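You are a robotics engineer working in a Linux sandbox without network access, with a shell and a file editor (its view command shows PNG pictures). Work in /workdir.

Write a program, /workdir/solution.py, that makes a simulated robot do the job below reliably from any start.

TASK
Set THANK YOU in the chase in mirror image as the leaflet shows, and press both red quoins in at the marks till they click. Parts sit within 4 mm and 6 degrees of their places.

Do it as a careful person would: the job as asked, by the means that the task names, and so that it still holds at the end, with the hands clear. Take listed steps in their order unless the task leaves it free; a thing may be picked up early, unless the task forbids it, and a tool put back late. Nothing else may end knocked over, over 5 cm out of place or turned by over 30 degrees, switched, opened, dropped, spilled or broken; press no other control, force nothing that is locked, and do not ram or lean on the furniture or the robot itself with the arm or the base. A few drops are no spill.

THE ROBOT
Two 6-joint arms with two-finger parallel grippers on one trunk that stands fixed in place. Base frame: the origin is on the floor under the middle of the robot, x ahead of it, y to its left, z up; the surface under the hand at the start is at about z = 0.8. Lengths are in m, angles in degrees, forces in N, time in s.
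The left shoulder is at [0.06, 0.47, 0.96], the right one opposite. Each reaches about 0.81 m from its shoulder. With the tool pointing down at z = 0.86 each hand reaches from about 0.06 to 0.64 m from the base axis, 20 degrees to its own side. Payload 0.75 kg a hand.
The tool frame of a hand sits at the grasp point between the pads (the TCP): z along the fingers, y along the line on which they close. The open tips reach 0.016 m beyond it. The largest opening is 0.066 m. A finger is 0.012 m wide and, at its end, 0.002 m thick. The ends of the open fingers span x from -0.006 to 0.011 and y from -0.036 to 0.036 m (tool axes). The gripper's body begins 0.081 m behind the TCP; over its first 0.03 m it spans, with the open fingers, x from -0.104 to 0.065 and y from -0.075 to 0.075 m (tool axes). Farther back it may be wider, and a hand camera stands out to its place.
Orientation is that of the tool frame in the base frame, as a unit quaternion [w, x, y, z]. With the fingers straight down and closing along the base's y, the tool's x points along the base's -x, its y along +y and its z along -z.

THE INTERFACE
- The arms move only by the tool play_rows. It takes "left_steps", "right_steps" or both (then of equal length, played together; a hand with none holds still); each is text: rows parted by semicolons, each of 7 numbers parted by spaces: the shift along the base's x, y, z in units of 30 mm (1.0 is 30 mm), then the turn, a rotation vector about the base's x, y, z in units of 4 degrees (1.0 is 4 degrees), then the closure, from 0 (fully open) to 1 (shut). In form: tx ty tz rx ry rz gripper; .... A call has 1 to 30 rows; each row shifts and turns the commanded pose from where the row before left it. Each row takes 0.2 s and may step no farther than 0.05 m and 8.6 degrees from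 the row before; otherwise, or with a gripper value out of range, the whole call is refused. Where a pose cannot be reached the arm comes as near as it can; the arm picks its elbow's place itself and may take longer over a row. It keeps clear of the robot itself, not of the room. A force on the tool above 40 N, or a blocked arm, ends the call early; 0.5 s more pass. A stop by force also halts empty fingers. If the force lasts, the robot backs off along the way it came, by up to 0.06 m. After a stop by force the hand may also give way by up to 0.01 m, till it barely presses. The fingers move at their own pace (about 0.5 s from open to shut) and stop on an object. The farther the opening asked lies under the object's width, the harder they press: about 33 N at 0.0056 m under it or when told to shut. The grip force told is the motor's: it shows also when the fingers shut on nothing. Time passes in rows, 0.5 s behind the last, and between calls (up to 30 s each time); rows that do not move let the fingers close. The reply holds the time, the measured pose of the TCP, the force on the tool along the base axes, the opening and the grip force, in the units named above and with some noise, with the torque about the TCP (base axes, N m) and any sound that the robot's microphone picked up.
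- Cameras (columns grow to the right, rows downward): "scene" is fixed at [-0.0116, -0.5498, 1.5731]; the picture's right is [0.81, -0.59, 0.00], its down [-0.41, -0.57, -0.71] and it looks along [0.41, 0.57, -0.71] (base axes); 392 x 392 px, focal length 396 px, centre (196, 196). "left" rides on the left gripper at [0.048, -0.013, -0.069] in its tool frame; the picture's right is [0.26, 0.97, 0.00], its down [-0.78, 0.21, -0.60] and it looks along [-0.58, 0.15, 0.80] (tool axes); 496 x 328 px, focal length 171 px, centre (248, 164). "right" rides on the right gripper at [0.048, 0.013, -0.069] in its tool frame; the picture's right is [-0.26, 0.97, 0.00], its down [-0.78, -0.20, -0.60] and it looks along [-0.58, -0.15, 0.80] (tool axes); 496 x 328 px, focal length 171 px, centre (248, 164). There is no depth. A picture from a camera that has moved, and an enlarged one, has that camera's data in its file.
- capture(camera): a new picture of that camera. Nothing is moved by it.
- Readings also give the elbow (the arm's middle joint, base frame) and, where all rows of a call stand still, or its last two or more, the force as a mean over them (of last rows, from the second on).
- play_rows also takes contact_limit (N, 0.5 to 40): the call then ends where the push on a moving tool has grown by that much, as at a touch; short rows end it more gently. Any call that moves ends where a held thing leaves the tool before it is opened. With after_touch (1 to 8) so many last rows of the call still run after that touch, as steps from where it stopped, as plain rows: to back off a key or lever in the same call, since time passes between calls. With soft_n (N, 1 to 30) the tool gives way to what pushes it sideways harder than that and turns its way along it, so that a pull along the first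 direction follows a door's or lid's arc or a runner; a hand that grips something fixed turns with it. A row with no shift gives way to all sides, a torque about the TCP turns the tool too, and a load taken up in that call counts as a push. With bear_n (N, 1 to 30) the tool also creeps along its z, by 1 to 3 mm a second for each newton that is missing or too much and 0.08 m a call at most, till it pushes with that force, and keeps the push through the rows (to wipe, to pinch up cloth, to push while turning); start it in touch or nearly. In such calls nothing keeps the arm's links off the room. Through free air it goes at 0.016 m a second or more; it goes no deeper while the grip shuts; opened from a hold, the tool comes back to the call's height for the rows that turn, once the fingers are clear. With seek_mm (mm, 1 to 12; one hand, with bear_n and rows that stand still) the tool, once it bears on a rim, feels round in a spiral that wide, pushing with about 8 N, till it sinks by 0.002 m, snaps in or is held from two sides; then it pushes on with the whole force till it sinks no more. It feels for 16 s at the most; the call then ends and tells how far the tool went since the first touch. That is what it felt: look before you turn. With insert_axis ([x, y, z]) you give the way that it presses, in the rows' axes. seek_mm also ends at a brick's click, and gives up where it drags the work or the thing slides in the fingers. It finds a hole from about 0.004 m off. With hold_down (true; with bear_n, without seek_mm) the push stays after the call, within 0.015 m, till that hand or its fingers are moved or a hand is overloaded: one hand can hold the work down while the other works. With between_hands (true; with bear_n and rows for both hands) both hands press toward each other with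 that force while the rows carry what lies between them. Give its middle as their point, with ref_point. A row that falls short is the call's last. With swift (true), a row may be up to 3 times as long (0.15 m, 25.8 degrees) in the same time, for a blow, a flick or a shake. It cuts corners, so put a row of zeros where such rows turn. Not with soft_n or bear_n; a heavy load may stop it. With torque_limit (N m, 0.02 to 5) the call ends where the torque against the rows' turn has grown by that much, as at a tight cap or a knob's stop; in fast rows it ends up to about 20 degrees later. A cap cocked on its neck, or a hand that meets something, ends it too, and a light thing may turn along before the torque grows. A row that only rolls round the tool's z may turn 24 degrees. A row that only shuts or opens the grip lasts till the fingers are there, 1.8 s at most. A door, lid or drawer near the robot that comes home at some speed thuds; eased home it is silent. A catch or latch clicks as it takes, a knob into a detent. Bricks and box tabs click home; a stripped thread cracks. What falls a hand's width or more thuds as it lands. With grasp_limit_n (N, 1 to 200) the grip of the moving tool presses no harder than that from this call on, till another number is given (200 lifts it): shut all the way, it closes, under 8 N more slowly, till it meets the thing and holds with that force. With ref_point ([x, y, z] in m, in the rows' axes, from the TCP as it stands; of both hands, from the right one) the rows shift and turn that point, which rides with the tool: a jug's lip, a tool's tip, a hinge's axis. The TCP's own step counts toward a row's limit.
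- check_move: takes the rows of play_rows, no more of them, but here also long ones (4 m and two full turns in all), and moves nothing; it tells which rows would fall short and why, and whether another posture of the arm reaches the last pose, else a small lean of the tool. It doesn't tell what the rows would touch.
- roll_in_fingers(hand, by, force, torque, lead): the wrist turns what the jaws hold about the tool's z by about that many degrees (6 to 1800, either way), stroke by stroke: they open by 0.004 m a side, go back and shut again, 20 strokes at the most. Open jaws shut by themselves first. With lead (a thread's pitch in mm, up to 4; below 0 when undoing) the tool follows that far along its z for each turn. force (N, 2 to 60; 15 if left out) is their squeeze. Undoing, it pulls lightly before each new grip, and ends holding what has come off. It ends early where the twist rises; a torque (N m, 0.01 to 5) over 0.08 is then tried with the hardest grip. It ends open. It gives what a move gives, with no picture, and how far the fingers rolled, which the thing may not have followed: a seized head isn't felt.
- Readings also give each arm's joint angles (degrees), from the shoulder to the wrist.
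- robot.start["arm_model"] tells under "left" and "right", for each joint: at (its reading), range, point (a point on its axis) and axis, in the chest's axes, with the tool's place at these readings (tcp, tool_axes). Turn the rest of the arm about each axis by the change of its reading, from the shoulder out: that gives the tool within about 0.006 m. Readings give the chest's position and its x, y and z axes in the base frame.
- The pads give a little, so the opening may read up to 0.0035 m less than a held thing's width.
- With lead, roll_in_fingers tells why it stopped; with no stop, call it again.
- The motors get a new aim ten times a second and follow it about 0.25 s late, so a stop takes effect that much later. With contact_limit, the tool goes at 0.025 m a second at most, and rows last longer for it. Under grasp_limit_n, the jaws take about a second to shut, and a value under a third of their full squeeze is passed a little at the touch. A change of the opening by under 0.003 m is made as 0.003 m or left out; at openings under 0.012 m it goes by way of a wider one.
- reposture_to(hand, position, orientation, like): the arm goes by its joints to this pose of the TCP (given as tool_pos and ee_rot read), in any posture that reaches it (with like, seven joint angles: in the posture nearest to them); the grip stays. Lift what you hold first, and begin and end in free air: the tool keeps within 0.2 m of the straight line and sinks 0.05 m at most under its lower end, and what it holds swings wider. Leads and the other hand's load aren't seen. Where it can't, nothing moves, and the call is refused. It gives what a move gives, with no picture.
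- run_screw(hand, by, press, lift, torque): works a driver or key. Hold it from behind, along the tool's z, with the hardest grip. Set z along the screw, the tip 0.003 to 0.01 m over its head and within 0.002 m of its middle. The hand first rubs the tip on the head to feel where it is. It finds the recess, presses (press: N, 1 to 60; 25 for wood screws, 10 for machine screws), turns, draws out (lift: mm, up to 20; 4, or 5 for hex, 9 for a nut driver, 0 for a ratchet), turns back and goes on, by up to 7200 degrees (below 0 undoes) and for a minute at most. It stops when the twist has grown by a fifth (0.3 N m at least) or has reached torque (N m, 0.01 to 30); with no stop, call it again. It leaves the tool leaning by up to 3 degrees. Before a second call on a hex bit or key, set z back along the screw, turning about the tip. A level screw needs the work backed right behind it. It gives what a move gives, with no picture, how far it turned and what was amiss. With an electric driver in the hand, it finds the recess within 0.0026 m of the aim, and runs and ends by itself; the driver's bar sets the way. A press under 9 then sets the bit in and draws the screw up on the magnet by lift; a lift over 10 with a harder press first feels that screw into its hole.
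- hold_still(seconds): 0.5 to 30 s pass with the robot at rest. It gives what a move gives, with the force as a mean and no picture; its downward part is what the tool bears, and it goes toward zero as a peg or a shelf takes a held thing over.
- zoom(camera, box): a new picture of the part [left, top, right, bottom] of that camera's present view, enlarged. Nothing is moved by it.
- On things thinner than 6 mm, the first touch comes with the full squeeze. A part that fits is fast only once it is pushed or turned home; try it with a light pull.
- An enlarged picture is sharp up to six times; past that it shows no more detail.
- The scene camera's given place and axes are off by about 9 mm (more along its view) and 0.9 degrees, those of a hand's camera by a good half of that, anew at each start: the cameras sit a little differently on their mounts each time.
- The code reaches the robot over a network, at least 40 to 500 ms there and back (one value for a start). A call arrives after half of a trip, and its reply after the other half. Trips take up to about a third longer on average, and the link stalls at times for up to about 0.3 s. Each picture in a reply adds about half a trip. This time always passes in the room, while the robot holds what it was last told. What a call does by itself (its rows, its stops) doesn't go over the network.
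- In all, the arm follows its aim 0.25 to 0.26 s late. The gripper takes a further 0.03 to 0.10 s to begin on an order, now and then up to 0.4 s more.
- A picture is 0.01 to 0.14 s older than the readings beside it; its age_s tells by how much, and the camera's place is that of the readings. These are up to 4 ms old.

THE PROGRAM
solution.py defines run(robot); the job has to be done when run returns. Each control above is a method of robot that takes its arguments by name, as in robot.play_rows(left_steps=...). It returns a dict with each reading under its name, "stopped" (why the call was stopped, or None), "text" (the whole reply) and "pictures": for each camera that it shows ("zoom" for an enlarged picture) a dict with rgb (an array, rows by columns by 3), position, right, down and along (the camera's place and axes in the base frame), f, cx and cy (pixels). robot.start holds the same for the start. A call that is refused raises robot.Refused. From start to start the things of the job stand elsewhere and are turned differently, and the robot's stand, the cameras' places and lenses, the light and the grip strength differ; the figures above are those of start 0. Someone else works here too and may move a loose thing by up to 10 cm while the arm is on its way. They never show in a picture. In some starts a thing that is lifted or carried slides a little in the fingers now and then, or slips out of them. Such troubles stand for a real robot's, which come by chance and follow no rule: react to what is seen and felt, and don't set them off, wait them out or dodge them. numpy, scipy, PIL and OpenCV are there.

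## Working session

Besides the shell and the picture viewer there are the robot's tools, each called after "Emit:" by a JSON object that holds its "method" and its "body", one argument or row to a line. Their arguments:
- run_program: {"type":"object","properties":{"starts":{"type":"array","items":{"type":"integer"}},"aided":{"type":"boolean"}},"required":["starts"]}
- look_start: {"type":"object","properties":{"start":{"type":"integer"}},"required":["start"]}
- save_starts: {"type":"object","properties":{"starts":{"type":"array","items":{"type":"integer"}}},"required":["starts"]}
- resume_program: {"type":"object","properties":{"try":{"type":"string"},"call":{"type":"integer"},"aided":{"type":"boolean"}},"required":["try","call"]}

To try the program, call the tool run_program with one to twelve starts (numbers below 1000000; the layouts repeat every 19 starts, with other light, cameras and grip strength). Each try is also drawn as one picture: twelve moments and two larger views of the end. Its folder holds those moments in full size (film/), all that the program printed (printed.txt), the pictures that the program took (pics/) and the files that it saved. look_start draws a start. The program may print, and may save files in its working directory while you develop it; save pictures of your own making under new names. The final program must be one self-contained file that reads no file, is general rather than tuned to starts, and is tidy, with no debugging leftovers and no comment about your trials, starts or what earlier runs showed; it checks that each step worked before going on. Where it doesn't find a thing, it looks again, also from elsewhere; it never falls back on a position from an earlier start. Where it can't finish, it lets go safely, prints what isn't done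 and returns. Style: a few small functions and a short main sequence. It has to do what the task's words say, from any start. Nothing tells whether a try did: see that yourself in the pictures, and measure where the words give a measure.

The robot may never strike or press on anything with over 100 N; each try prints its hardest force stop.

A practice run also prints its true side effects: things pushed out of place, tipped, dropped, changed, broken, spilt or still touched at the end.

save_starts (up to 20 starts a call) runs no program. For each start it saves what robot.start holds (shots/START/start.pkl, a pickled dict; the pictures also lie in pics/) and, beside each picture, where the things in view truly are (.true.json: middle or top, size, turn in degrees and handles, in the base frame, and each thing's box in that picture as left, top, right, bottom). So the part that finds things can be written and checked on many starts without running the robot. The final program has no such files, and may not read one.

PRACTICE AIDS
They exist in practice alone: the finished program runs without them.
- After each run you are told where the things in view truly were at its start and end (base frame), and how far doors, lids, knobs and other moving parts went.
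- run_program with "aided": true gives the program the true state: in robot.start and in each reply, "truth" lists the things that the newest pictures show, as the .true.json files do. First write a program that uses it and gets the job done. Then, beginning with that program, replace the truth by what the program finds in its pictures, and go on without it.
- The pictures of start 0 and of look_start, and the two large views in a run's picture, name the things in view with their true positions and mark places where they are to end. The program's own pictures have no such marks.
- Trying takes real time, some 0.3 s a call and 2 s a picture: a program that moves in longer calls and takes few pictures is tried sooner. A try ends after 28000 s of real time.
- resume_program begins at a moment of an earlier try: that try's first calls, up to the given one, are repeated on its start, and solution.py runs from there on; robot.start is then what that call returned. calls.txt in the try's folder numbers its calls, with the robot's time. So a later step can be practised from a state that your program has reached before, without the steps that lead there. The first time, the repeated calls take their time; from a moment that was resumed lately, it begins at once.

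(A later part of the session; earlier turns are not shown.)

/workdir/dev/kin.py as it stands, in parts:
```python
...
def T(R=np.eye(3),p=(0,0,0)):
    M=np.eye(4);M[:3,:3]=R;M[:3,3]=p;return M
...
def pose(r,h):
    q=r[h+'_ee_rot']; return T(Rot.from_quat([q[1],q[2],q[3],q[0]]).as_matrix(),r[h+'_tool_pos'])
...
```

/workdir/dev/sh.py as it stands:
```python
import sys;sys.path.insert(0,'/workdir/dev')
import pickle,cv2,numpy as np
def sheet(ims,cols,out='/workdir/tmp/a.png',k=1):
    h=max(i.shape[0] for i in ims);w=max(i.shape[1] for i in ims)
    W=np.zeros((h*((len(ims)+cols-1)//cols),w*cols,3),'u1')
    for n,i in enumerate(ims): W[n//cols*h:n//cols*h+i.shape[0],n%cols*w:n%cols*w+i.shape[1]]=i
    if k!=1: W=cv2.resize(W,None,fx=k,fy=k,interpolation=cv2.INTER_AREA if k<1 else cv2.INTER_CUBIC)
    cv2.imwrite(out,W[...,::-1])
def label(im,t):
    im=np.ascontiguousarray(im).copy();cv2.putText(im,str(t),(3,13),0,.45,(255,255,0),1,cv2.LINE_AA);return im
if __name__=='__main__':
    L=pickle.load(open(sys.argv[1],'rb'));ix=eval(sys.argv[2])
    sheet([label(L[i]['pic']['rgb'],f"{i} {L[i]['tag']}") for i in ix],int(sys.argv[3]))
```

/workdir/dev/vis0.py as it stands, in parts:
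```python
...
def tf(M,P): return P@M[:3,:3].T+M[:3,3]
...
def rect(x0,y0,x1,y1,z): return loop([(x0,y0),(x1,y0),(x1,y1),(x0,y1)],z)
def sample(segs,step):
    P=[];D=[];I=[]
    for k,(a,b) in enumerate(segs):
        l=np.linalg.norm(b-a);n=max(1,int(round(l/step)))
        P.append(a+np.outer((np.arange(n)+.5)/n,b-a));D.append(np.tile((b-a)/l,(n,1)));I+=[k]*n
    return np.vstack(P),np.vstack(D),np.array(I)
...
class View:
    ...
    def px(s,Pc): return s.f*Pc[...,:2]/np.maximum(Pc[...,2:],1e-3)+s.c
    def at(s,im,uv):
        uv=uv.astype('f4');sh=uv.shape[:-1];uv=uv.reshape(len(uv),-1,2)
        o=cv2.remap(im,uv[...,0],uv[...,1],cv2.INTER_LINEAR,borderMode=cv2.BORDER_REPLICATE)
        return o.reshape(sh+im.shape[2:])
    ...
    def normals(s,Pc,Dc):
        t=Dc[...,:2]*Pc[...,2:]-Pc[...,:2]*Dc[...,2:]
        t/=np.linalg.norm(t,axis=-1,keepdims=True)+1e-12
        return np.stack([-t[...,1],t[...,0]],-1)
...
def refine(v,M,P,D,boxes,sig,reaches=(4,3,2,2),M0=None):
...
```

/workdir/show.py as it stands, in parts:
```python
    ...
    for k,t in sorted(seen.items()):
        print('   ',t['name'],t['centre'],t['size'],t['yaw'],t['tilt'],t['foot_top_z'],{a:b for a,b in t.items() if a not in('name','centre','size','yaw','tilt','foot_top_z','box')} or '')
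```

Emit:
{"method": "run_program", "body": {
  "starts": [108],
  "aided": true
}}

```text
start 108: the program ran to its end; ended at 144 s after 69 calls; force stops 0; side effects: none; picture: runs/012_start108/film.png
truly, at the start (base frame, m): printing chase middle [0.525, 0.024, 0.809], turned -94.0 degrees; letter t block middle [0.527, 0.274, 0.82], turned -90.0 degrees; letter h block middle [0.419, 0.415, 0.818], turned 112.0 degrees; letter a block middle [0.64, 0.323, 0.817], turned 58.0 degrees; letter n block middle [0.412, 0.187, 0.816], turned -92.0 degrees; letter k block middle [0.492, 0.467, 0.82], turned 172.0 degrees; heart block middle [0.645, 0.396, 0.814], turned -169.0 degrees; letter y block middle [0.416, 0.281, 0.818], turned -69.0 degrees; letter o block middle [0.499, 0.338, 0.82], turned -46.0 degrees; letter u block middle [0.556, 0.368, 0.82], turned 33.0 degrees; heart block middle [0.478, 0.28, 0.82], turned -22.0 degrees; long side stick middle [0.462, -0.095, 0.806], turned -173.0 degrees; long side stick middle [0.515, -0.334, 0.817], turned 0.0 degrees; diamond border middle [0.514, -0.214, 0.82], turned 0.0 degrees; diamond border middle [0.515, -0.414, 0.82], turned 0.0 degrees; pale spacer stick middle [0.514, -0.174, 0.817], turned 0.0 degrees
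truly, at the end (base frame, m): printing chase middle [0.525, 0.024, 0.809], turned -94.0 degrees; letter t block middle [0.527, 0.274, 0.82], turned -90.0 degrees; letter h block middle [0.419, 0.415, 0.818], turned 112.0 degrees; letter a block middle [0.64, 0.323, 0.817], turned 58.0 degrees; letter n block middle [0.412, 0.187, 0.816], turned -92.0 degrees; letter k block middle [0.492, 0.467, 0.82], turned 172.0 degrees; heart block middle [0.645, 0.396, 0.814], turned -169.0 degrees; letter y block middle [0.416, 0.281, 0.818], turned -69.0 degrees; letter o block middle [0.499, 0.338, 0.82], turned -46.0 degrees; letter u block middle [0.556, 0.368, 0.82], turned 33.0 degrees; heart block middle [0.478, 0.28, 0.82], turned -22.0 degrees; long side stick middle [0.462, -0.095, 0.806], turned -173.0 degrees; long side stick middle [0.515, -0.334, 0.817], turned 0.0 degrees; diamond border middle [0.514, -0.214, 0.82], turned 0.0 degrees; diamond border middle [0.515, -0.414, 0.82], turned 0.0 degrees; pale spacer stick middle [0.514, -0.174, 0.817], turned 0.0 degrees
```

```bash
cd /workdir && python3 dev/sh.py runs/012_start108/log.pkl "range(0,20)" 4
```

```text
(no output)
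```

View /workdir/tmp/a.png

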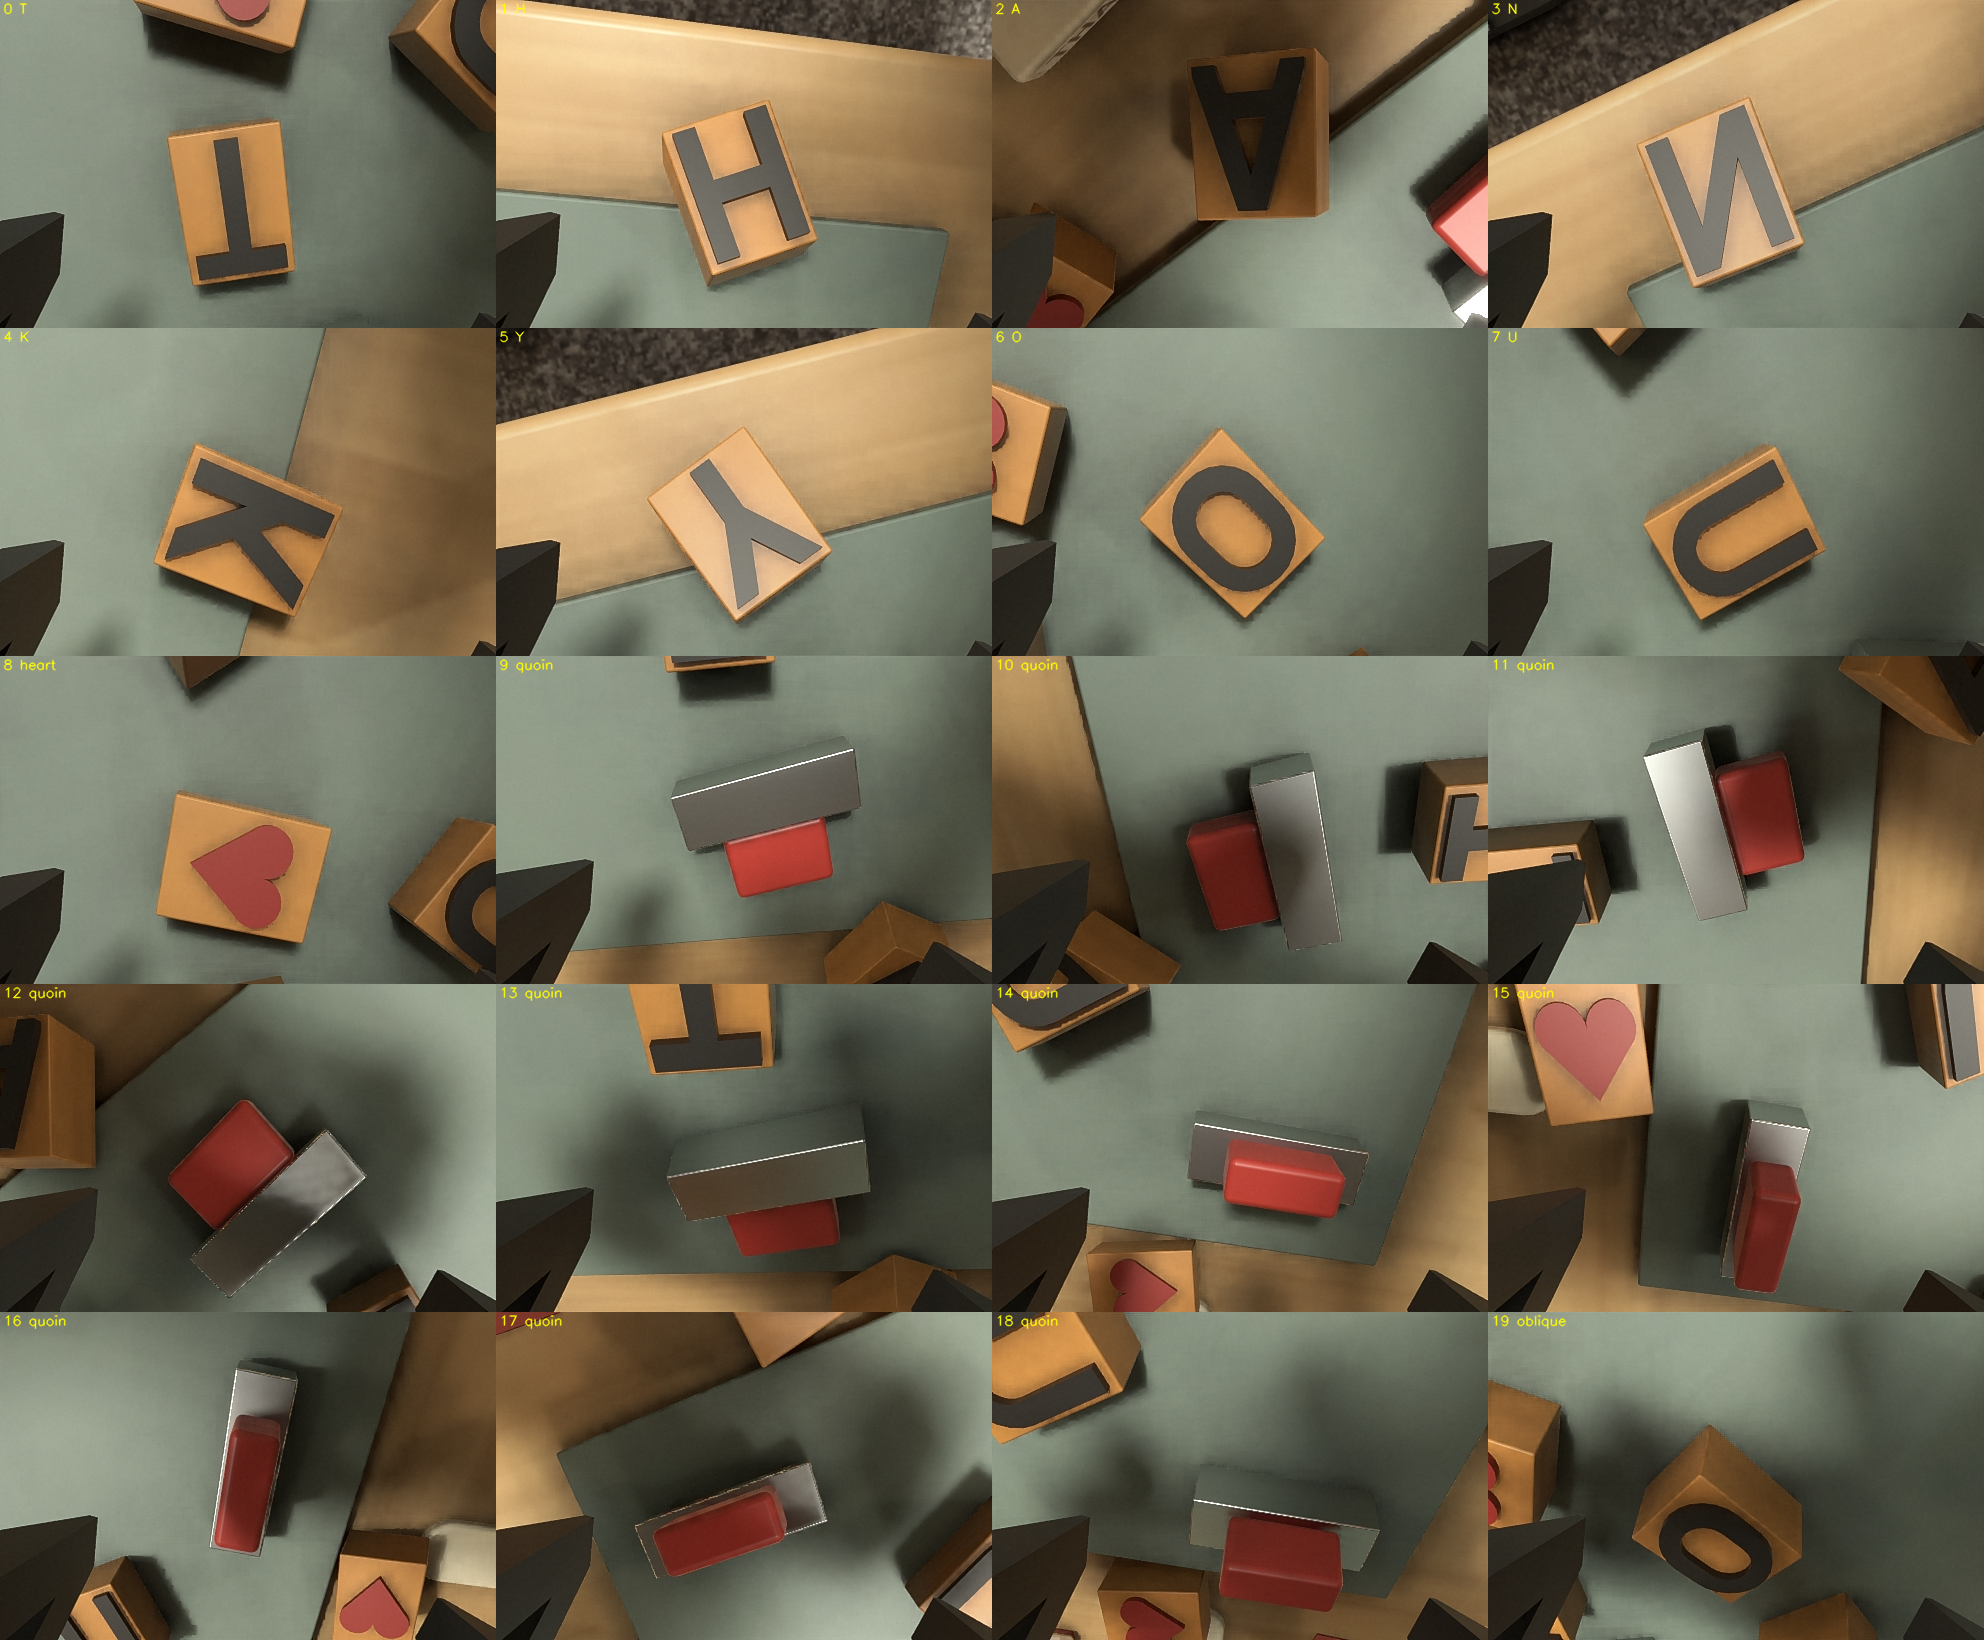

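```bash
cd /workdir && python3 dev/sh.py runs/012_start108/log.pkl "range(20,32)" 4 && cp tmp/a.png tmp/b.png && cat > dev/t_g.py <<'E'
import sys;sys.path.insert(0,'dev')
from vis0 import *
from sh import sheet,label
L=pickle.load(open('runs/012_start108/log.pkl','rb'))
# BL,BR,TR,TL in upright view
C=dict(T=(25,[(279,122),(169,136),(193,286),(294,269)]),H=(26,[(712,274),(817,238),(769,100),(663,132)]),A=(28,[(1315,48),(1188,60),(1196,219),(1315,216)]),
N=(27,[(1696,288),(1803,240),(1749,97),(1637,145)]),K=(26,[(294,617),(342,508),(196,445),(155,563)]),Y=(27,[(745,428),(648,497),(737,621),(830,550)]),
O=(27,[(1245,617),(1324,537),(1220,429),(1141,519)]),U=(26,[(1645,523),(1700,619),(1825,549),(1774,446)]),heart=(26,[(176,795),(157,914),(302,942),(331,829)]))
C['K']=(26,[(342,508),(294,617),(155,563),(196,445)][::-1]);C['K']=(26,[(294,617),(342,508),(196,445),(155,563)])
C['K']=(26,[(155,563),(196,445),(342,508),(294,617)]);C['K']=(26,[(294,617),(342,508),(196,445),(155,563)])
ims=[]
for i,(n,(w,c)) in enumerate(C.items()):
    v=View(L[i]['pic']);c=np.array(c,float)-[i%4*496,i//4*328];a=w/2000
    K=np.array([[v.f,0,v.c[0]],[0,v.f,v.c[1]],[0,0,1]])
    P4=np.array([(-a,-.017,0),(a,-.017,0),(a,.017,0),(-a,.017,0)])
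    _,rs,ts,er=cv2.solvePnPGeneric(P4,c,K,None,flags=cv2.SOLVEPNP_IPPE)
    Ms=[T(cv2.Rodrigues(r)[0],t.ravel()) for r,t in zip(rs,ts)]
    M=Ms[0];print(n,er.ravel().round(2),[(v.C@m)[2,2].round(3) for m in Ms],(v.C@M)[:3,3].round(4))
    P,D,I=sample(rect(-a,-.017,a,.017,0),.001)
    M,info=refine(v,M,P,D,[],[.01]*3+[.1]*3,(3,2,2))
    g=np.mgrid[18:-18.01:-.08,-16:16.01:.08];X=np.stack([g[1],g[0],g[0]*0+1.5],-1)/1000
    im=v.at(v.rgb,v.px(tf(M,X))).copy()
    for t in range(-15,16,5):
        x=int(round((t+16)/.08));im[::3,x]=(0,255,255) if t else (255,255,255);y=int(round((18-t)/.08));im[y,::3]=(0,255,255) if t else (255,255,255)
    ims.append(label(im,n))
sheet(ims,5)
E
python3 dev/t_g.py
```

```text
T [0.22 1.7 ] [np.float64(0.987), np.float64(0.947)] [0.5328 0.2725 0.8255]
H [0.31 2.89] [np.float64(0.912), np.float64(0.981)] [0.4211 0.4147 0.8226]
A [0.18 2.85] [np.float64(0.949), np.float64(0.942)] [0.6371 0.3205 0.8255]
N [1.2  1.38] [np.float64(0.989), np.float64(0.946)] [0.4145 0.1833 0.8215]
K [0.55 1.67] [np.float64(0.992), np.float64(0.943)] [0.4977 0.4682 0.8255]
Y [0.88 2.26] [np.float64(0.955), np.float64(0.996)] [0.4191 0.2786 0.8214]
O [0.32 0.88] [np.float64(0.991), np.float64(0.969)] [0.5045 0.3367 0.8239]
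U [0.63 0.97] [np.float64(0.992), np.float64(0.94)] [0.5626 0.3682 0.825 ]
heart [0.05 1.9 ] [np.float64(1.0), np.float64(0.93)] [0.4833 0.2777 0.8258]
```

View /workdir/tmp/a.png

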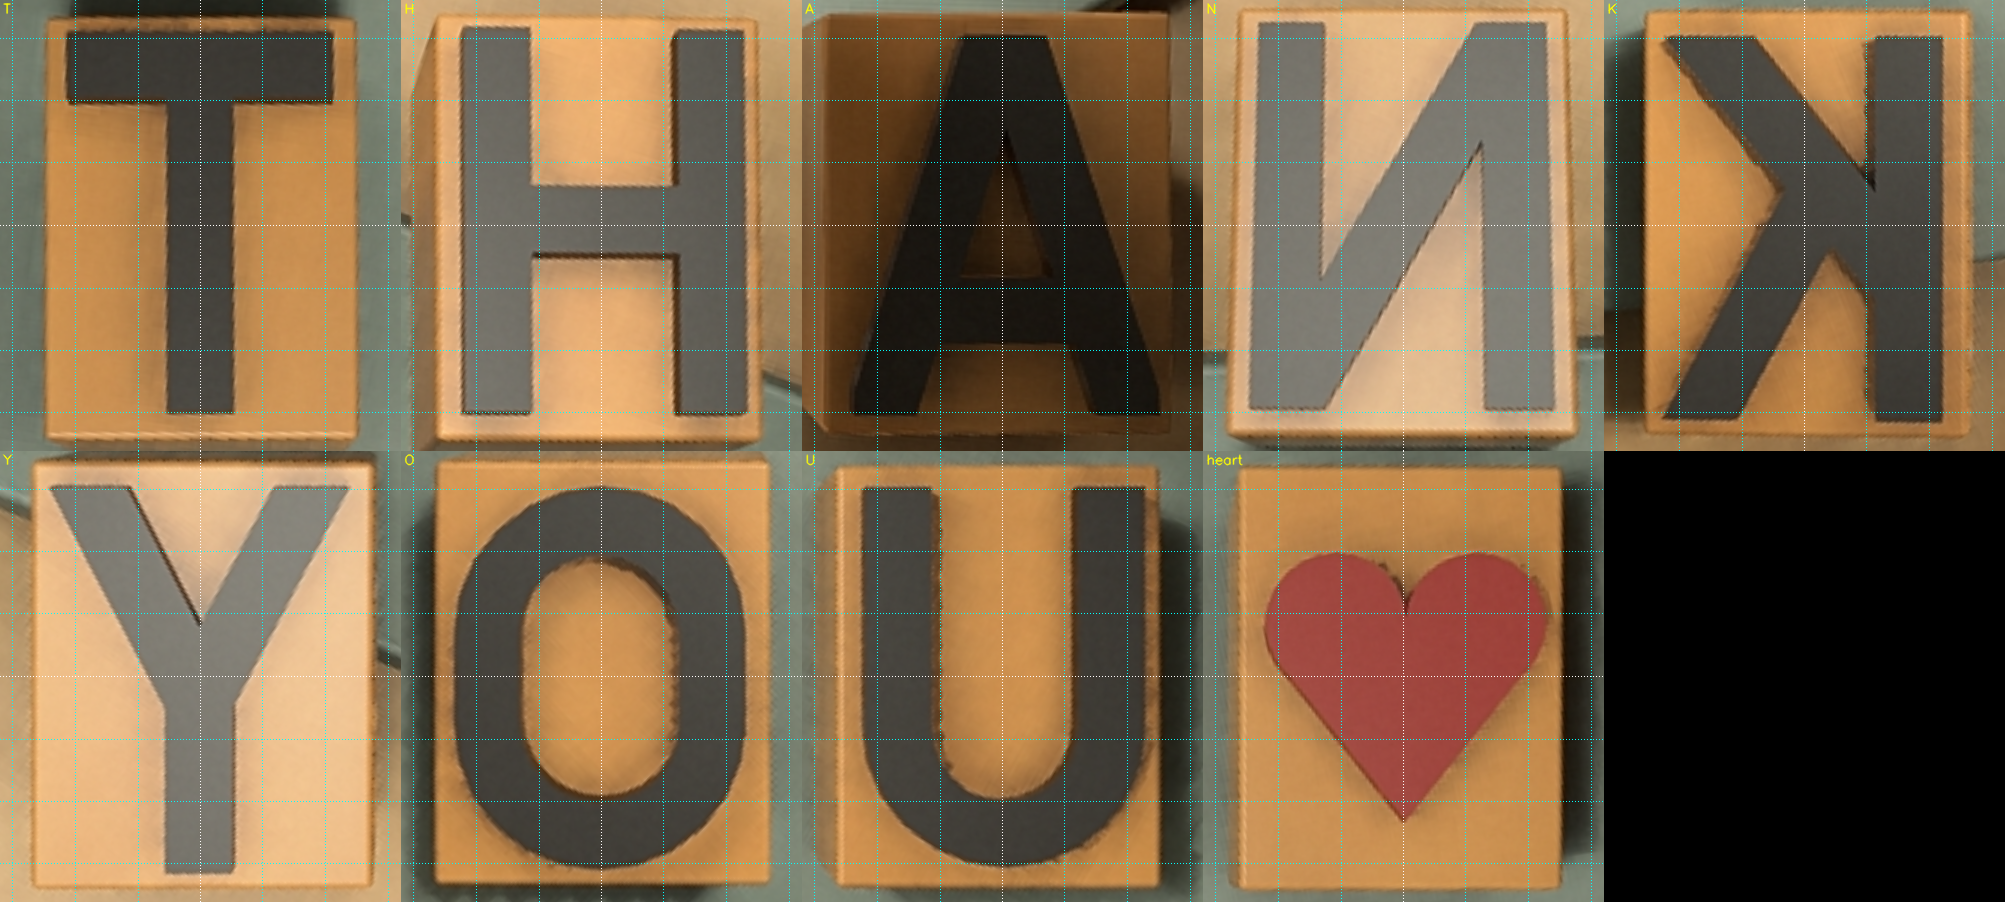

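View /workdir/tmp/b.png

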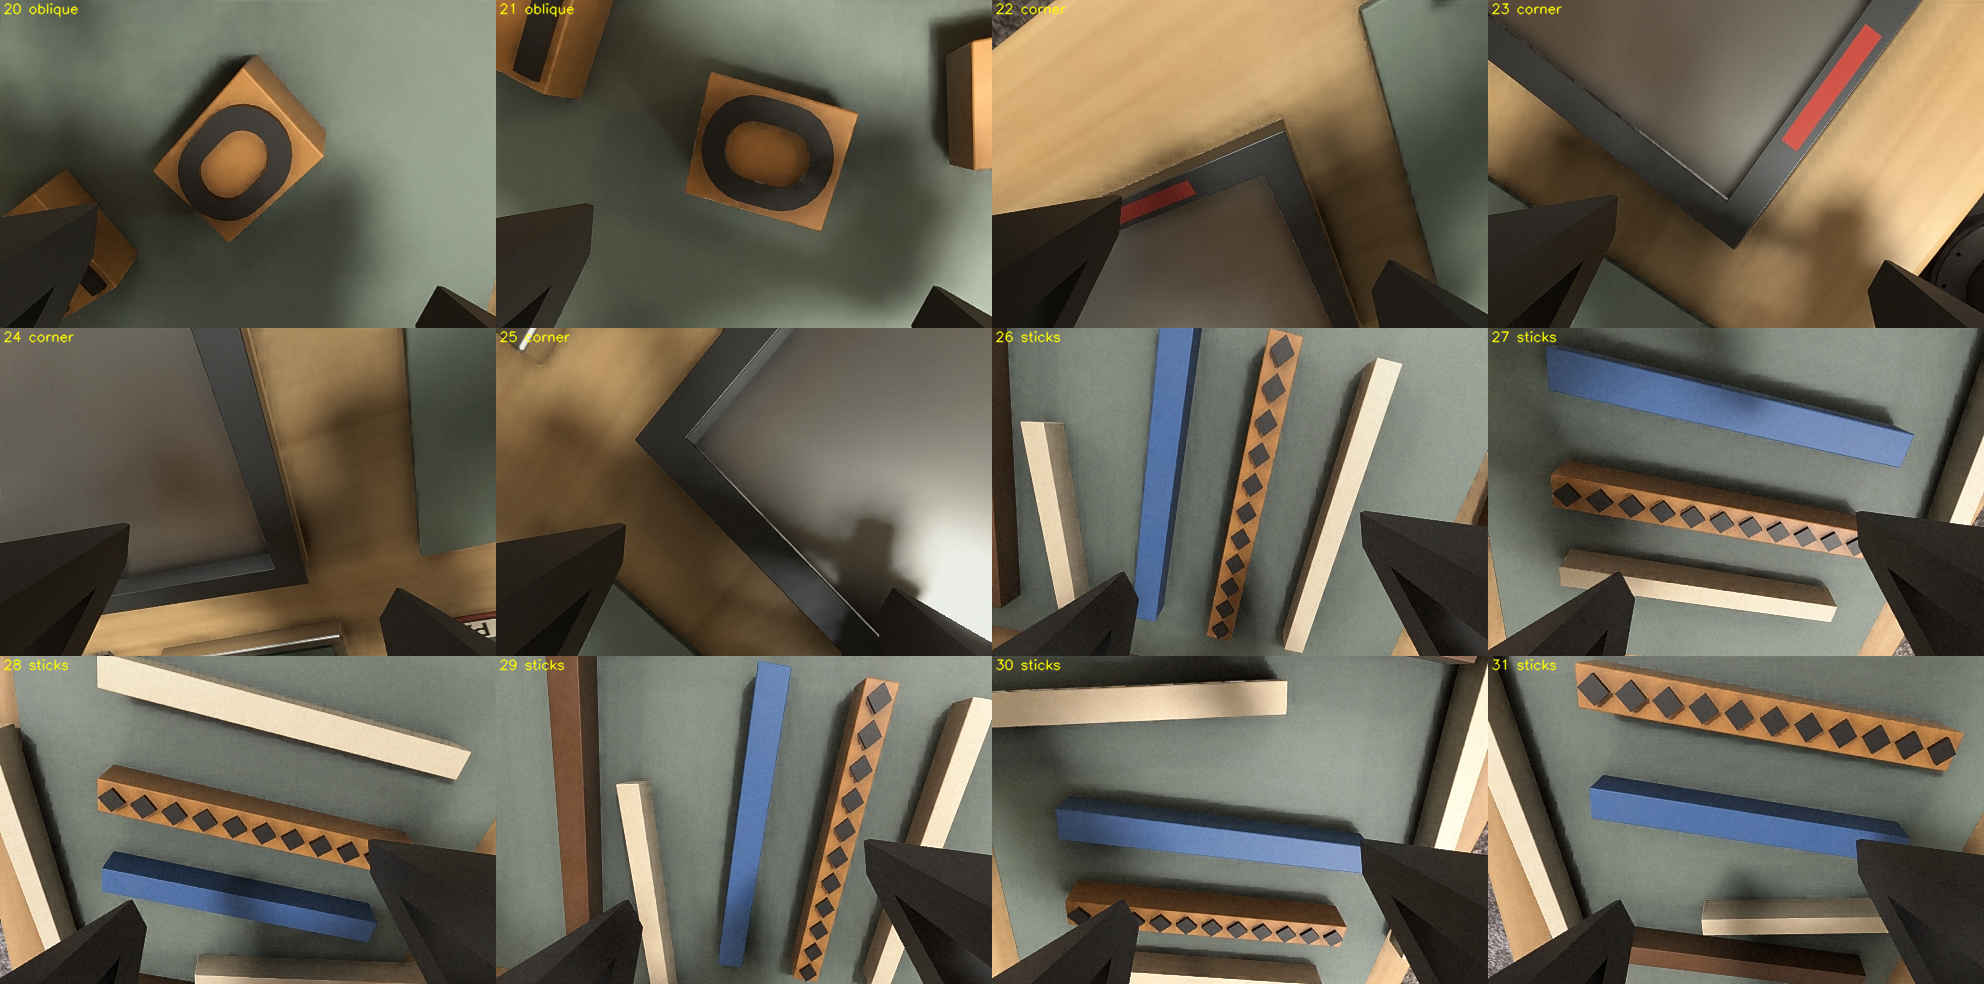

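```bash
mkdir -p /workdir/src && cd /workdir && cat > src/geo.py <<'E'
import itertools

import cv2
import numpy as np
from numpy.linalg import inv, norm
from scipy.optimize import least_squares
from scipy.spatial.transform import Rotation

MM, DEG = 1e-3, np.pi / 180
TABLE, MAT = 0.8, 0.808
RNG = np.random.default_rng(0)


# ---------------------------------------------------------------- poses

def frame(R=np.eye(3), p=(0, 0, 0)):
    """Pose(s) from rotation matrices and positions."""
    R, p = np.asarray(R), np.asarray(p)
    M = np.zeros(np.broadcast_shapes(R.shape[:-2], p.shape[:-1]) + (4, 4))
    M[..., :3, :3], M[..., :3, 3], M[..., 3, 3] = R, p, 1
    return M


def shift(x=0, y=0, z=0):
    return frame(p=(x, y, z))


def turn(axis, angle):
    """Pose(s) turned about "x", "y" or "z"."""
    i, j = {"x": (1, 2), "y": (2, 0), "z": (0, 1)}[axis]
    M = np.tile(np.eye(4), np.shape(angle) + (1, 1))
    M[..., i, i] = M[..., j, j] = np.cos(angle)
    M[..., j, i], M[..., i, j] = np.sin(angle), -np.sin(angle)
    return M


def twist(x):
    """Pose(s) from a shift and a rotation vector."""
    return frame(Rotation.from_rotvec(x[..., 3:]).as_matrix(), x[..., :3])


def untwist(M):
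    return np.concatenate([M[..., :3, 3], Rotation.from_matrix(M[..., :3, :3]).as_rotvec()], -1)


def apply(M, points):
    return points @ np.swapaxes(M[..., :3, :3], -1, -2) + M[..., None, :3, 3]


def corners(lo, hi):
    return np.array(list(itertools.product(*zip(lo, hi))))
E
cat > src/shapes.py <<'E'
from geo import *  #DEVIMPORT


# ---------------------------------------------------------------- what the things look like

def arc(x, y, radius, start, end):
    return [(x + radius * np.cos(a), y + radius * np.sin(a)) for a in np.linspace(start, end, 9) * DEG]


def mirrored(half):
    return half + [(-x, y) for x, y in half[::-1]]


def rectangle(x, y, a, b):
    return [(x - a, y - b), (x + a, y - b), (x + a, y + b), (x - a, y + b)]


GLYPHS = {  # block width and the outlines on its face, in mm
    "T": (25, [mirrored([(2.7, -15.3), (2.7, 9.8), (10.6, 9.8), (10.6, 15.3)])]),
    "H": (26, [mirrored([(5.7, -2.8), (5.7, -15.3), (11.2, -15.3), (11.2, 15.3), (5.7, 15.3), (5.7, 2.8)])]),
    "A": (28, [mirrored([(5.1, -9.4), (7, -15.3), (12.4, -15.3), (3.4, 15.3)]), [(0, 7), (3.5, -4), (-3.5, -4)]]),
    "N": (27, [[(-11.8, 15.3), (-6.2, 15.3), (-6.2, -5.3), (5.6, 15.3), (11.8, 15.3),
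                (11.8, -15.3), (6.2, -15.3), (6.2, 5.3), (-5.6, -15.3), (-11.8, -15.3)]]),
    "K": (26, [[(11.2, 15.3), (11.2, -15.3), (5.6, -15.3), (5.6, -6), (2, -1.8), (-5.2, -15.3),
                (-11.2, -15.3), (-1.7, 3), (-11.2, 15.3), (-3.9, 15.3), (5.6, 3), (5.6, 15.3)]]),
    "Y": (27, [mirrored([(2.8, -15.3), (2.8, -2.4), (11.9, 15.3), (5.7, 15.3), (0.1, 4.3)])]),
    "O": (27, [arc(0, 3.6, r, 0, 180) + arc(0, -3.6, r, 180, 360) for r in (11.7, 6.2)]),
    "U": (26, [[(-11.3, 15.3)] + arc(0, -4, 11.3, 180, 360) + [(11.3, 15.3), (5.7, 15.3)]
               + arc(0, -4, 5.7, 360, 180) + [(-5.7, 15.3)]]),
    "heart": (26, [mirrored([(0.1, -11.6)] + arc(5.6, 4.1, 5.7, -37, 168))]),
}
COLOURS = ("wood", "ink", "red", "blue", "pale", "brown", "steel", "iron")


class Shape:
    """A rigid thing as boxes, with points sampled on its edges and on its faces (sizes given in mm)."""

    def __init__(self, step):
        self.step, self.boxes = step, []
        self.edges = np.zeros((0, 4, 3))  # place, direction, the normals of both faces
        self.skin = np.zeros((0, 2, 3))  # place, normal
        self.colour = np.zeros(0, int)

    def edge(self, a, b, normal, other):
        a, b = np.array(a, float), np.array(b, float)
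        count = int(norm(b - a) / self.step + 0.6)
        rows = [[(a + (b - a) * (i + 0.5) / count) * MM, (b - a) / norm(b - a), normal, other] for i in range(count)]
        self.edges = np.concatenate([self.edges, np.reshape(rows, (-1, 4, 3))])

    def face(self, lo, hi, normal, colour, step):
        counts = np.maximum(np.round((np.array(hi) - lo) / step), 1)
        grid = itertools.product(*[a + (b - a) * (np.arange(n) + 0.5) / n for a, b, n in zip(lo, hi, counts)])
        rows = np.array([[np.array(p) * MM, normal] for p in grid])
        self.skin = np.concatenate([self.skin, rows])
        self.colour = np.r_[self.colour, [COLOURS.index(colour)] * len(rows)]

    def box(self, lo, hi, colour):
        ends, axes = np.array([lo, hi], float), np.eye(3)
        self.boxes.append(ends * MM)
        for i, a in itertools.product(range(3), (0, 1)):
            side, j = ends.copy(), (i + 1) % 3
            side[:, i] = ends[a, i]
            self.face(*side, axes[i] * (2 * a - 1), colour, self.step * (1.2 if (i, a) == (2, 1) else 2))
            for b in (0, 1):
                side[:, j] = ends[b, j]
                self.edge(*side, axes[i] * (2 * a - 1), axes[j] * (2 * b - 1))
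        return self

    def pattern(self, outlines, z, colour):
        """Outlines drawn on the top face."""
        up, inside = (0, 0, 1), np.zeros(len(self.skin), bool)
        for outline in outlines:
            for a, b in zip(outline, outline[1:] + outline[:1]):
                self.edge((*a, z), (*b, z), up, up)
            inside ^= [cv2.pointPolygonTest(np.float32(outline), tuple(p / MM), False) > 0 for p in self.skin[:, 0, :2]]
        top = self.skin[:, 1, 2] > 0.5
        self.colour[inside & top], self.skin[top, 0, 2] = COLOURS.index(colour), z * MM
        return self


BODY = 21.5


def solid(length, width, height, colour, step):
    return Shape(step).box((-length / 2, -width / 2, 0), (length / 2, width / 2, height), colour)


def chase_shape():
    shape, up = Shape(7), (0, 0, 1)
    for lo, hi in [((-92, -89.5), (92, -77.5)), ((-92, 77.5), (92, 89.5)),
                   ((-92, -77.5), (-80, 77.5)), ((80, -77.5), (92, 77.5))]:
        shape.boxes.append(np.array([(*lo, 0), (*hi, 18)]) * MM)
        shape.face((*lo, 18), (*hi, 18), up, "iron", 9)
    shape.pattern([rectangle(0, 0, 92, 89.5), rectangle(0, 0, 80, 77.5)], 18, "iron")
    return shape.pattern([rectangle(x, -83.5, 20, 3) for x in (-34, 34)], 18, "red")


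SHAPES = {name: solid(width, 34, BODY, "wood", 3).pattern(outlines, 22.3, "red" if name == "heart" else "ink")
          for name, (width, outlines) in GLYPHS.items()}
SHAPES.update(
    side=solid(154, 13, 18, "brown", 4.5), spacer=solid(132, 10, 18, "pale", 4.5), blue=solid(132, 13, 18, "blue", 4.5),
    border=solid(132, 13, BODY, "wood", 4.5).pattern(
        [[(x - 4.8, 0), (x, -4.8), (x + 4.8, 0), (x, 4.8)] for x in range(-60, 61, 12)], 22.3, "ink"),
    quoin=solid(52, 14, 14, "steel", 3).box((-15, -5.5, 14), (15, 5.5, 32), "red"),
    chase=chase_shape())
E
cat > dev/t_s.py <<'E'
import sys;sys.path[:0]=['src','dev']
from shapes import *
for k,s in SHAPES.items(): print(k,len(s.edges),len(s.skin),np.bincount(s.colour))
E
python3 dev/t_s.py
```

```text
T 139 167 [150  17]
H 160 167 [128  39]
A 154 190 [160  30]
N 166 176 [146  30]
K 158 167 [133  34]
Y 144 176 [154  22]
O 168 176 [150  26]
U 164 167 [135  32]
heart 134 167 [146   0  21]
side 164 147 [  0   0   0   0   0 147]
spacer 140 127 [  0   0   0   0 127]
blue 144 127 [  0   0   0 127]
border 236 127 [115  12]
quoin 188 194 [  0   0  76   0   0   0 118]
chase 222 74 [ 0  0  8  0  0  0  0 66]
```

```bash
cd /workdir && cat > src/vision.py <<'E'
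from shapes import *  #DEVIMPORT


# ---------------------------------------------------------------- matching shapes to pictures

def ramp(x, zero, one):
    return np.clip((x - zero) / (one - zero), 0, 1)


def colour_maps(log):
    """How well each pixel fits each of COLOURS, from -1 to 1."""
    rg, gb, light = log[..., 0] - log[..., 1], log[..., 1] - log[..., 2], log[..., 1]
    grey = ramp(abs(rg), 0.22, 0.1) * ramp(abs(gb), 0.35, 0.2)
    warm = ramp(rg, 0.08, 0.2) * ramp(rg - gb, 0.35, 0.2)
    maps = [warm, grey, ramp(rg - gb, 0.1, 0.3) * ramp(rg, 0.15, 0.3), ramp(rg + gb, -0.25, -0.45),
            ramp(rg, -0.02, 0.03) * ramp(rg, 0.3, 0.2), warm, 0.25 + grey / 2, grey * ramp(light, 5, 4.6)]
    return np.stack(maps, -1) * 2 - 1


def hidden(eye, points, boxes, margin=0.3 * MM):
    """Which points have one of the boxes between them and the eye."""
    ray = points - eye
    ray[abs(ray) < 1e-9] = 1e-9
    ends = (np.array(boxes)[:, :, None] + [[[margin]], [[-margin]]] - eye) / ray
    enter, leave = ends.min(1).max(-1), ends.max(1).min(-1)
    return ((enter < leave) & (enter < 1) & (leave > 0)).any(0)


class View:
    """A picture, its camera's pose and the evidence for edges and colours in it."""

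    def __init__(self, picture, camera, free=None, balance=0):
        self.camera, self.f = camera, picture["f"]
        self.rgb = picture["rgb"]  #DEV
        self.centre = np.array([picture["cx"], picture["cy"]]) - 0.5
        self.log = np.log(cv2.GaussianBlur(np.float32(picture["rgb"]), (0, 0), 0.8) + 12) - np.float32(balance)
        self.free = np.ones(self.log.shape[:2], np.float32) if free is None else free
        self.blurred = {}

    def evidence(self, blur):
        level = round(2 * np.log2(max(blur, 0.7)))
        if None not in self.blurred:
            dx, dy = (cv2.Sobel(self.log, cv2.CV_32F, *d) / 8 for d in ((1, 0), (0, 1)))
            xx, xy, yy = (dx * dx).mean(2), (dx * dy).mean(2), (dy * dy).mean(2)
            peak = cv2.dilate(xx + yy, np.ones((3, 3))) + 0.015 ** 2
            self.blurred[None] = np.dstack([(yy - xx) / peak, -2 * xy / peak, self.free, colour_maps(self.log)]) * self.free[..., None]
        if level not in self.blurred:
            sigma = 2 ** (level / 2)
            maps = cv2.GaussianBlur(self.blurred[None], (0, 0), sigma)
            maps[..., :2] = maps[..., :2] * np.hypot(1, sigma / 1.1)
            maps[..., :2] /= np.maximum(norm(maps[..., :2], axis=2, keepdims=True), 1)
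            self.blurred[level] = np.pad(maps, ((1, 1), (1, 1), (0, 0)))
        return self.blurred[level]

    def pixels(self, points):
        return self.f * points[..., :2] / np.maximum(points[..., 2:], MM) + self.centre

    def project(self, poses, points):
        """Columns, rows and depths of the points for each pose."""
        K = np.array([[self.f, 0, self.centre[0]], [0, self.f, self.centre[1]], [0, 0, 1]])
        P = np.float32(K @ (inv(self.camera) @ poses)[:, :3]).reshape(-1, 4)
        u, v, depth = (P @ np.float32(np.c_[points, np.ones(len(points))].T)).reshape(len(poses), 3, -1).swapaxes(0, 1)
        depth = np.maximum(depth, np.float32(MM))
        return u / depth, v / depth, depth

    def facing(self, poses, points, normals):
        """The cosine between each normal and the way to the camera."""
        eye = np.float32(np.einsum("kij,ki->kj", poses[:, :3, :3], self.camera[:3, 3] - poses[:, :3, 3]))
        return (eye @ np.float32(normals.T) - np.float32((points * normals).sum(1))) / norm(eye, axis=1, keepdims=True)

    def score(self, shape, poses, blur, edges=slice(None), skin=slice(None)):
        """For each pose: the summed evidence of edges, the edges in view, and the same for colours."""
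        maps = self.evidence(blur)
        height, width, depth = maps.shape
        flat = maps.ravel()

        def index(u, v):
            return (np.int32(np.clip(v + 1.5, 0, height - 1)) * width + np.int32(np.clip(u + 1.5, 0, width - 1))) * depth

        P, D, A, B = shape.edges[edges].swapaxes(0, 1)
        (u, v, z), (u2, v2, _) = self.project(poses, P), self.project(poses, P + D * MM)
        du, dv, at = u2 - u, v2 - v, index(u, v)
        length = np.sqrt(du * du + dv * dv) + 1e-6
        a, b = self.facing(poses, P, A), self.facing(poses, P, B)
        weight = np.minimum(length * z / (self.f * MM), 1) * (np.maximum(a, b) > 0)
        weight *= np.where(np.minimum(a, b) > 0, np.minimum(np.minimum(a, b) * 4, 1), 1)
        along = (flat[at] * (du * du - dv * dv) + flat[at + 1] * 2 * du * dv) / length ** 2
        S, N = shape.skin[skin].swapaxes(0, 1)
        spot, area = index(*self.project(poses, S)[:2]), np.clip(self.facing(poses, S, N), 0, 1)
        return np.array([(weight * along).sum(1), (weight * flat[at + 2]).sum(1),
                         (area * flat[spot + 3 + shape.colour[skin]]).sum(1), (area * flat[spot + 2]).sum(1)])

    def merit(self, shape, poses, blur, *samples):
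        edge, edges, colour, skin = self.score(shape, poses, blur, *samples)
        return edge - 0.25 * edges + 0.5 * (colour - 0.4 * skin)

    def sample(self, image, uv):
        uv = np.float32(uv)
        return cv2.remap(image, uv[..., 0], uv[..., 1], cv2.INTER_LINEAR, borderMode=cv2.BORDER_CONSTANT)

    def nearest_edges(self, uv, normal, reach):
        """How far along each normal the picture has an edge, and how strong it is."""
        steps = np.arange(-reach - 1, reach + 1.01, 0.5)
        line = uv[:, None] + steps[:, None] * normal[:, None]
        sideways = normal[:, None, ::-1] * [1, -1]
        profile = sum(self.sample(self.log, line + k * sideways) for k in (-1.5, 0, 1.5)) / 3
        slope = norm(profile[:, 2:] - profile[:, :-2], axis=2) * (self.sample(self.free, line)[:, 1:-1] > 0.99)
        before, here, after, steps = slope[:, :-2], slope[:, 1:-1], slope[:, 2:], steps[2:-2]
        worth = (here >= before) * (here > after) * np.minimum(here, 0.12) * np.exp(-(steps / reach) ** 2)
        best = np.arange(len(uv)), worth.argmax(1)
        bend = np.minimum(before[best] - 2 * here[best] + after[best], -1e-6)
        return steps[best[1]] + 0.25 * (before[best] - after[best]) / bend, here[best] * (worth[best] > 0)
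E
cat > dev/boot.py <<'E'
import sys;sys.path[:0]=['/workdir/src','/workdir/dev']
from vision import *
import pickle
from sh import sheet,label
np.set_printoptions(precision=2,suppress=True,linewidth=200,sign=' ',floatmode='fixed')
def campose(p): return frame(Rotation.from_matrix(np.array([p['right'],p['down'],p['along']]).T).as_matrix(),p['position'])
def mount(h):
    s=1 if h=='left' else -1
    R=np.array([[.2557*s,-.7761,-.5765],[.9667,.2056*s,.1521*s],[0,-.5962,.8028]])
    return frame(Rotation.from_matrix(R).as_matrix(),[.048,-.013*s,-.0695])
def kind(n):
    w=n.split()
    return {'letter':w[1].upper(),'heart':'heart','long':'side','diamond':'border','pale':'spacer','printing':'chase'}[w[0]]
def truthpose(t): return shift(*t['centre'][:2],.8 if t['foot_top_z'][0]<.804 else .808)@turn('z',t['yaw']*DEG)
def darkmask(p,grow=9):
    g=p['rgb'].max(2)<62;g=cv2.morphologyEx(g.astype('u1'),cv2.MORPH_OPEN,np.ones((5,5)))
    return g
def fingermask(p,h,w,pad=.006):
    v=View(p,np.eye(4));free=np.ones(p['rgb'].shape[:2],'u1')
    for sg in (-1,1):
        for pts in ([(.006,0,.016),(-.006,0,.016),(.006,.002,.016),(.018,0,-.04),(.018,.024,-.04),(-.02,0,-.055)],[(.018,0,-.04),(.018,.026,-.04),(-.02,0,-.055),(.026,0,-.048),(.026,.026,-.048),(.026,.03,-.065),(.026,0,-.07),(-.02,0,-.08),(-.02,.03,-.08)]):
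            q=np.array(pts);q[:,1]=sg*(q[:,1]+w/2)
            q=(q[:,None]+corners([-pad/2]*3,[pad/2]*3)).reshape(-1,3)
            uv=np.clip(v.pixels(apply(inv(mount(h)),q)),-5000,5000)
            cv2.fillConvexPoly(free,cv2.convexHull(uv.astype('i4')),0)
    return free.astype('f4')
def merge(items):
    S=Shape(1)
    for s,M in items:
        e=s.edges@M[:3,:3].T;e[:,0]+=M[:3,3];k=s.skin@M[:3,:3].T;k[:,0]+=M[:3,3]
        S.edges=np.concatenate([S.edges,e]);S.skin=np.concatenate([S.skin,k]);S.colour=np.r_[S.colour,s.colour]
    return S
def draw(v,items,k=2):
    im=cv2.resize(v.rgb,None,fx=k,fy=k,interpolation=cv2.INTER_CUBIC)
    for it in items:
        s,M=it[:2];col=it[2] if len(it)>2 else (0,255,255)
        P,D,A,B=s.edges.swapaxes(0,1);ok=np.maximum(v.facing(M[None],P,A),v.facing(M[None],P,B))[0]>0
        if s.boxes: ok&=~hidden((inv(M)@v.camera)[:3,3],P,s.boxes)
        u,w,_=v.project(M[None],P[ok])
        for p in np.c_[u[0],w[0]]:
            if abs(p).max()<1e4: cv2.circle(im,tuple(int(a) for a in ((p+.5)*k-.5)*16),int(7*k),col,-1,cv2.LINE_AA,4)
    return im
def camsearch(v,S,sig,blurs,N=600,sub=3):
    mu=np.zeros((1,6));C=np.diag(sig**2);cam=v.camera
    for b in blurs:
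        X=mu[RNG.integers(len(mu),size=N)]+RNG.multivariate_normal(np.zeros(6),C,N);X[:len(mu)]=mu
        m=v.merit(S,cam@twist(X)@inv(cam),b,slice(None,None,sub),slice(None,None,sub))-.5*((X/sig)**2).sum(1)
        mu=X[np.argsort(-m)[:20]];C=.5*np.cov(mu.T)+.15*C
    return cam@inv(twist(mu[0]))
def camrefine(v,S,reaches=(3,2,2)):
    M=inv(v.camera)
    for reach in reaches:
        P,D,A,B=S.edges.swapaxes(0,1);eye=inv(M)[:3,3];ray=eye-P;ray/=norm(ray,axis=1,keepdims=True)
        a,b=(ray*A).sum(1),(ray*B).sum(1);ok=(np.maximum(a,b)>0)&(abs(np.minimum(a,b))>.12)&(apply(M,P)[:,2]>.02)
        P,D=P[ok],D[ok];uv=v.pixels(apply(M,P));t=v.pixels(apply(M,P+D*MM))-uv;n=t[:,::-1]*[1,-1]/norm(t,axis=1,keepdims=True)
        off,g=v.nearest_edges(uv,n,reach);tgt=(uv*n).sum(1)+off;w0=ramp(g,.02,.07)
        for it in range(5):
            Pc=apply(M,P);r=tgt-(v.pixels(Pc)*n).sum(1)
            a=np.c_[n,-(n*Pc[:,:2]).sum(1)/Pc[:,2]]*v.f/Pc[:,2:];J=np.c_[a,np.cross(Pc,a)]
            w=w0/(1+(r/(reach*.35))**2)**2
            H=J.T@(J*w[:,None])+np.eye(6)*1e2;M=twist(np.linalg.solve(H,J.T@(w*r)))@M
    return inv(M),H,(w>.3).sum(),(w0>0).sum()
if __name__=='__main__':
  for st in eval(sys.argv[1]):
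    L=pickle.load(open(f'runs/011_start{st}/log.pkl','rb'));ims=[];out={}
    tr={}
    for l in L:
        for t in l['pr']['truth']: tr[t['name'],tuple(t['centre'])]=t
    items=[(SHAPES[kind(t['name'])],truthpose(t)) for t in tr.values() if t['tilt']==0]
    for i,l in enumerate(L):
        if l['tag'] not in('survey','chase'): continue
        h=l['h'];cam=campose(l['pic']);v=View(l['pic'],cam,fingermask(l['pic'],h,l['r'][h+'_width']))
        vis=[(s,M) for s,M in items if (lambda uv:-60<uv[0]<556 and -60<uv[1]<260)(v.pixels(apply(inv(cam),M[None,:3,3]))[0])]
        S=merge(vis);best=None
        for rep in range(2):
            v.camera=cam;v.camera=camsearch(v,S,np.array([.008]*3+[2.5*DEG]*3),(8,6,4,3,2,2,1.4,1,1))
            c2,H,n,m=camrefine(v,S);v.camera=c2;sc=v.merit(S,np.eye(4)[None],1)[0]
            if best is None or sc>best[0]: best=sc,c2,H,n,m
        sc,v.camera,H,n,m=best;e=untwist(inv(cam)@v.camera)
        print(st,i,h[0],l['tag'],e[:3]*1e3,e[3:]/DEG,n,m,int(sc),'sd',np.sqrt(np.diag(inv(H)))[:3]*1e3)
        out[i]=dict(cam=v.camera,H=H,n=n,m=m,sc=sc);ims.append(label(draw(v,vis,1),i))
    sheet(ims,4);pickle.dump(out,open(f'tmp/boot{st}.pkl','wb'))
E
time python3 dev/boot.py [108]
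```

```text
108 1 l survey [-4.98  1.76 -1.34] [ 2.02  2.31 -0.09] 394 500 135 sd [ 0.81  2.68  1.01]
108 4 l survey [-4.56  1.27 -0.94] [ 2.35  1.99  0.39] 409 528 127 sd [ 0.77  0.95  0.58]
108 5 l survey [-3.07  0.77 -0.80] [ 2.09  1.74  0.27] 465 599 165 sd [ 0.30  0.83  0.28]
108 6 l chase [-3.48 -1.71 -0.84] [ 1.58  1.91  0.30] 286 415 89 sd [ 0.52  1.19  0.44]
108 7 l chase [-1.83 -3.13  0.80] [-0.48  0.75  0.22] 120 154 42 sd [ 0.88  1.40  0.58]
108 8 l chase [-2.11 -3.75  1.16] [-0.62 -0.91 -1.61] 123 142 41 sd [ 2.88  2.55  1.09]
108 9 l survey [-6.14  0.41  1.91] [ 0.18  0.47 -0.89] 289 347 91 sd [ 2.57  2.91  0.99]
108 10 l survey [-0.13 -1.27 -1.01] [ 2.01 -1.68 -1.79] 219 269 52 sd [ 2.70  1.93  0.98]
108 11 l chase [-4.01 -1.42 -5.80] [ 0.67 -0.40 -0.88] 290 695 96 sd [ 0.30  0.62  0.34]
108 12 l chase [-4.34 -2.41 -2.83] [ 2.46  0.76 -0.19] 119 137 38 sd [ 3.07  1.15  1.04]
108 13 r survey [ 2.36 -1.05 -8.71] [-0.19 -2.06  1.25] 497 647 157 sd [ 0.69  1.94  0.77]
108 16 r survey [ 1.62 -0.09 -8.69] [-0.13 -1.84  0.92] 365 510 148 sd [ 0.28  0.67  0.27]
108 17 r survey [ 2.39  1.69 -8.45] [ 0.36 -1.90  0.96] 394 460 135 sd [ 0.53  0.62  0.49]
108 18 r chase [-0.58 -3.86 -9.64] [-0.73 -1.24  0.85] 227 325 82 sd [ 0.57  1.06  0.44]
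108 19 r chase [ -3.77  -2.34 -10.62] [-0.01 -0.20  2.08] 132 143 33 sd [ 3.38  1.67  1.02]
108 20 r chase [ 0.09 -1.17 -8.42] [-0.06 -0.27  1.97] 668 924 197 sd [ 0.28  0.54  0.18]
108 21 r survey [-2.12 -2.71 -9.77] [-0.10 -0.23  2.35] 325 367 77 sd [ 1.23  1.56  0.55]
108 22 r survey [-0.60 -0.38 -7.69] [-0.60 -0.50  2.07] 281 298 95 sd [ 1.29  1.56  0.69]
108 23 r chase [ 4.54 -0.02 -8.00] [-0.39 -1.25  1.16] 139 151 42 sd [ 2.75  1.48  0.73]
108 24 r chase [-0.29 -1.32 -7.79] [-0.52 -1.21  1.01] 146 155 47 sd [ 3.07  1.68  1.39]
real	0m9.572s
user	0m17.107s
sys	0m0.587s
```

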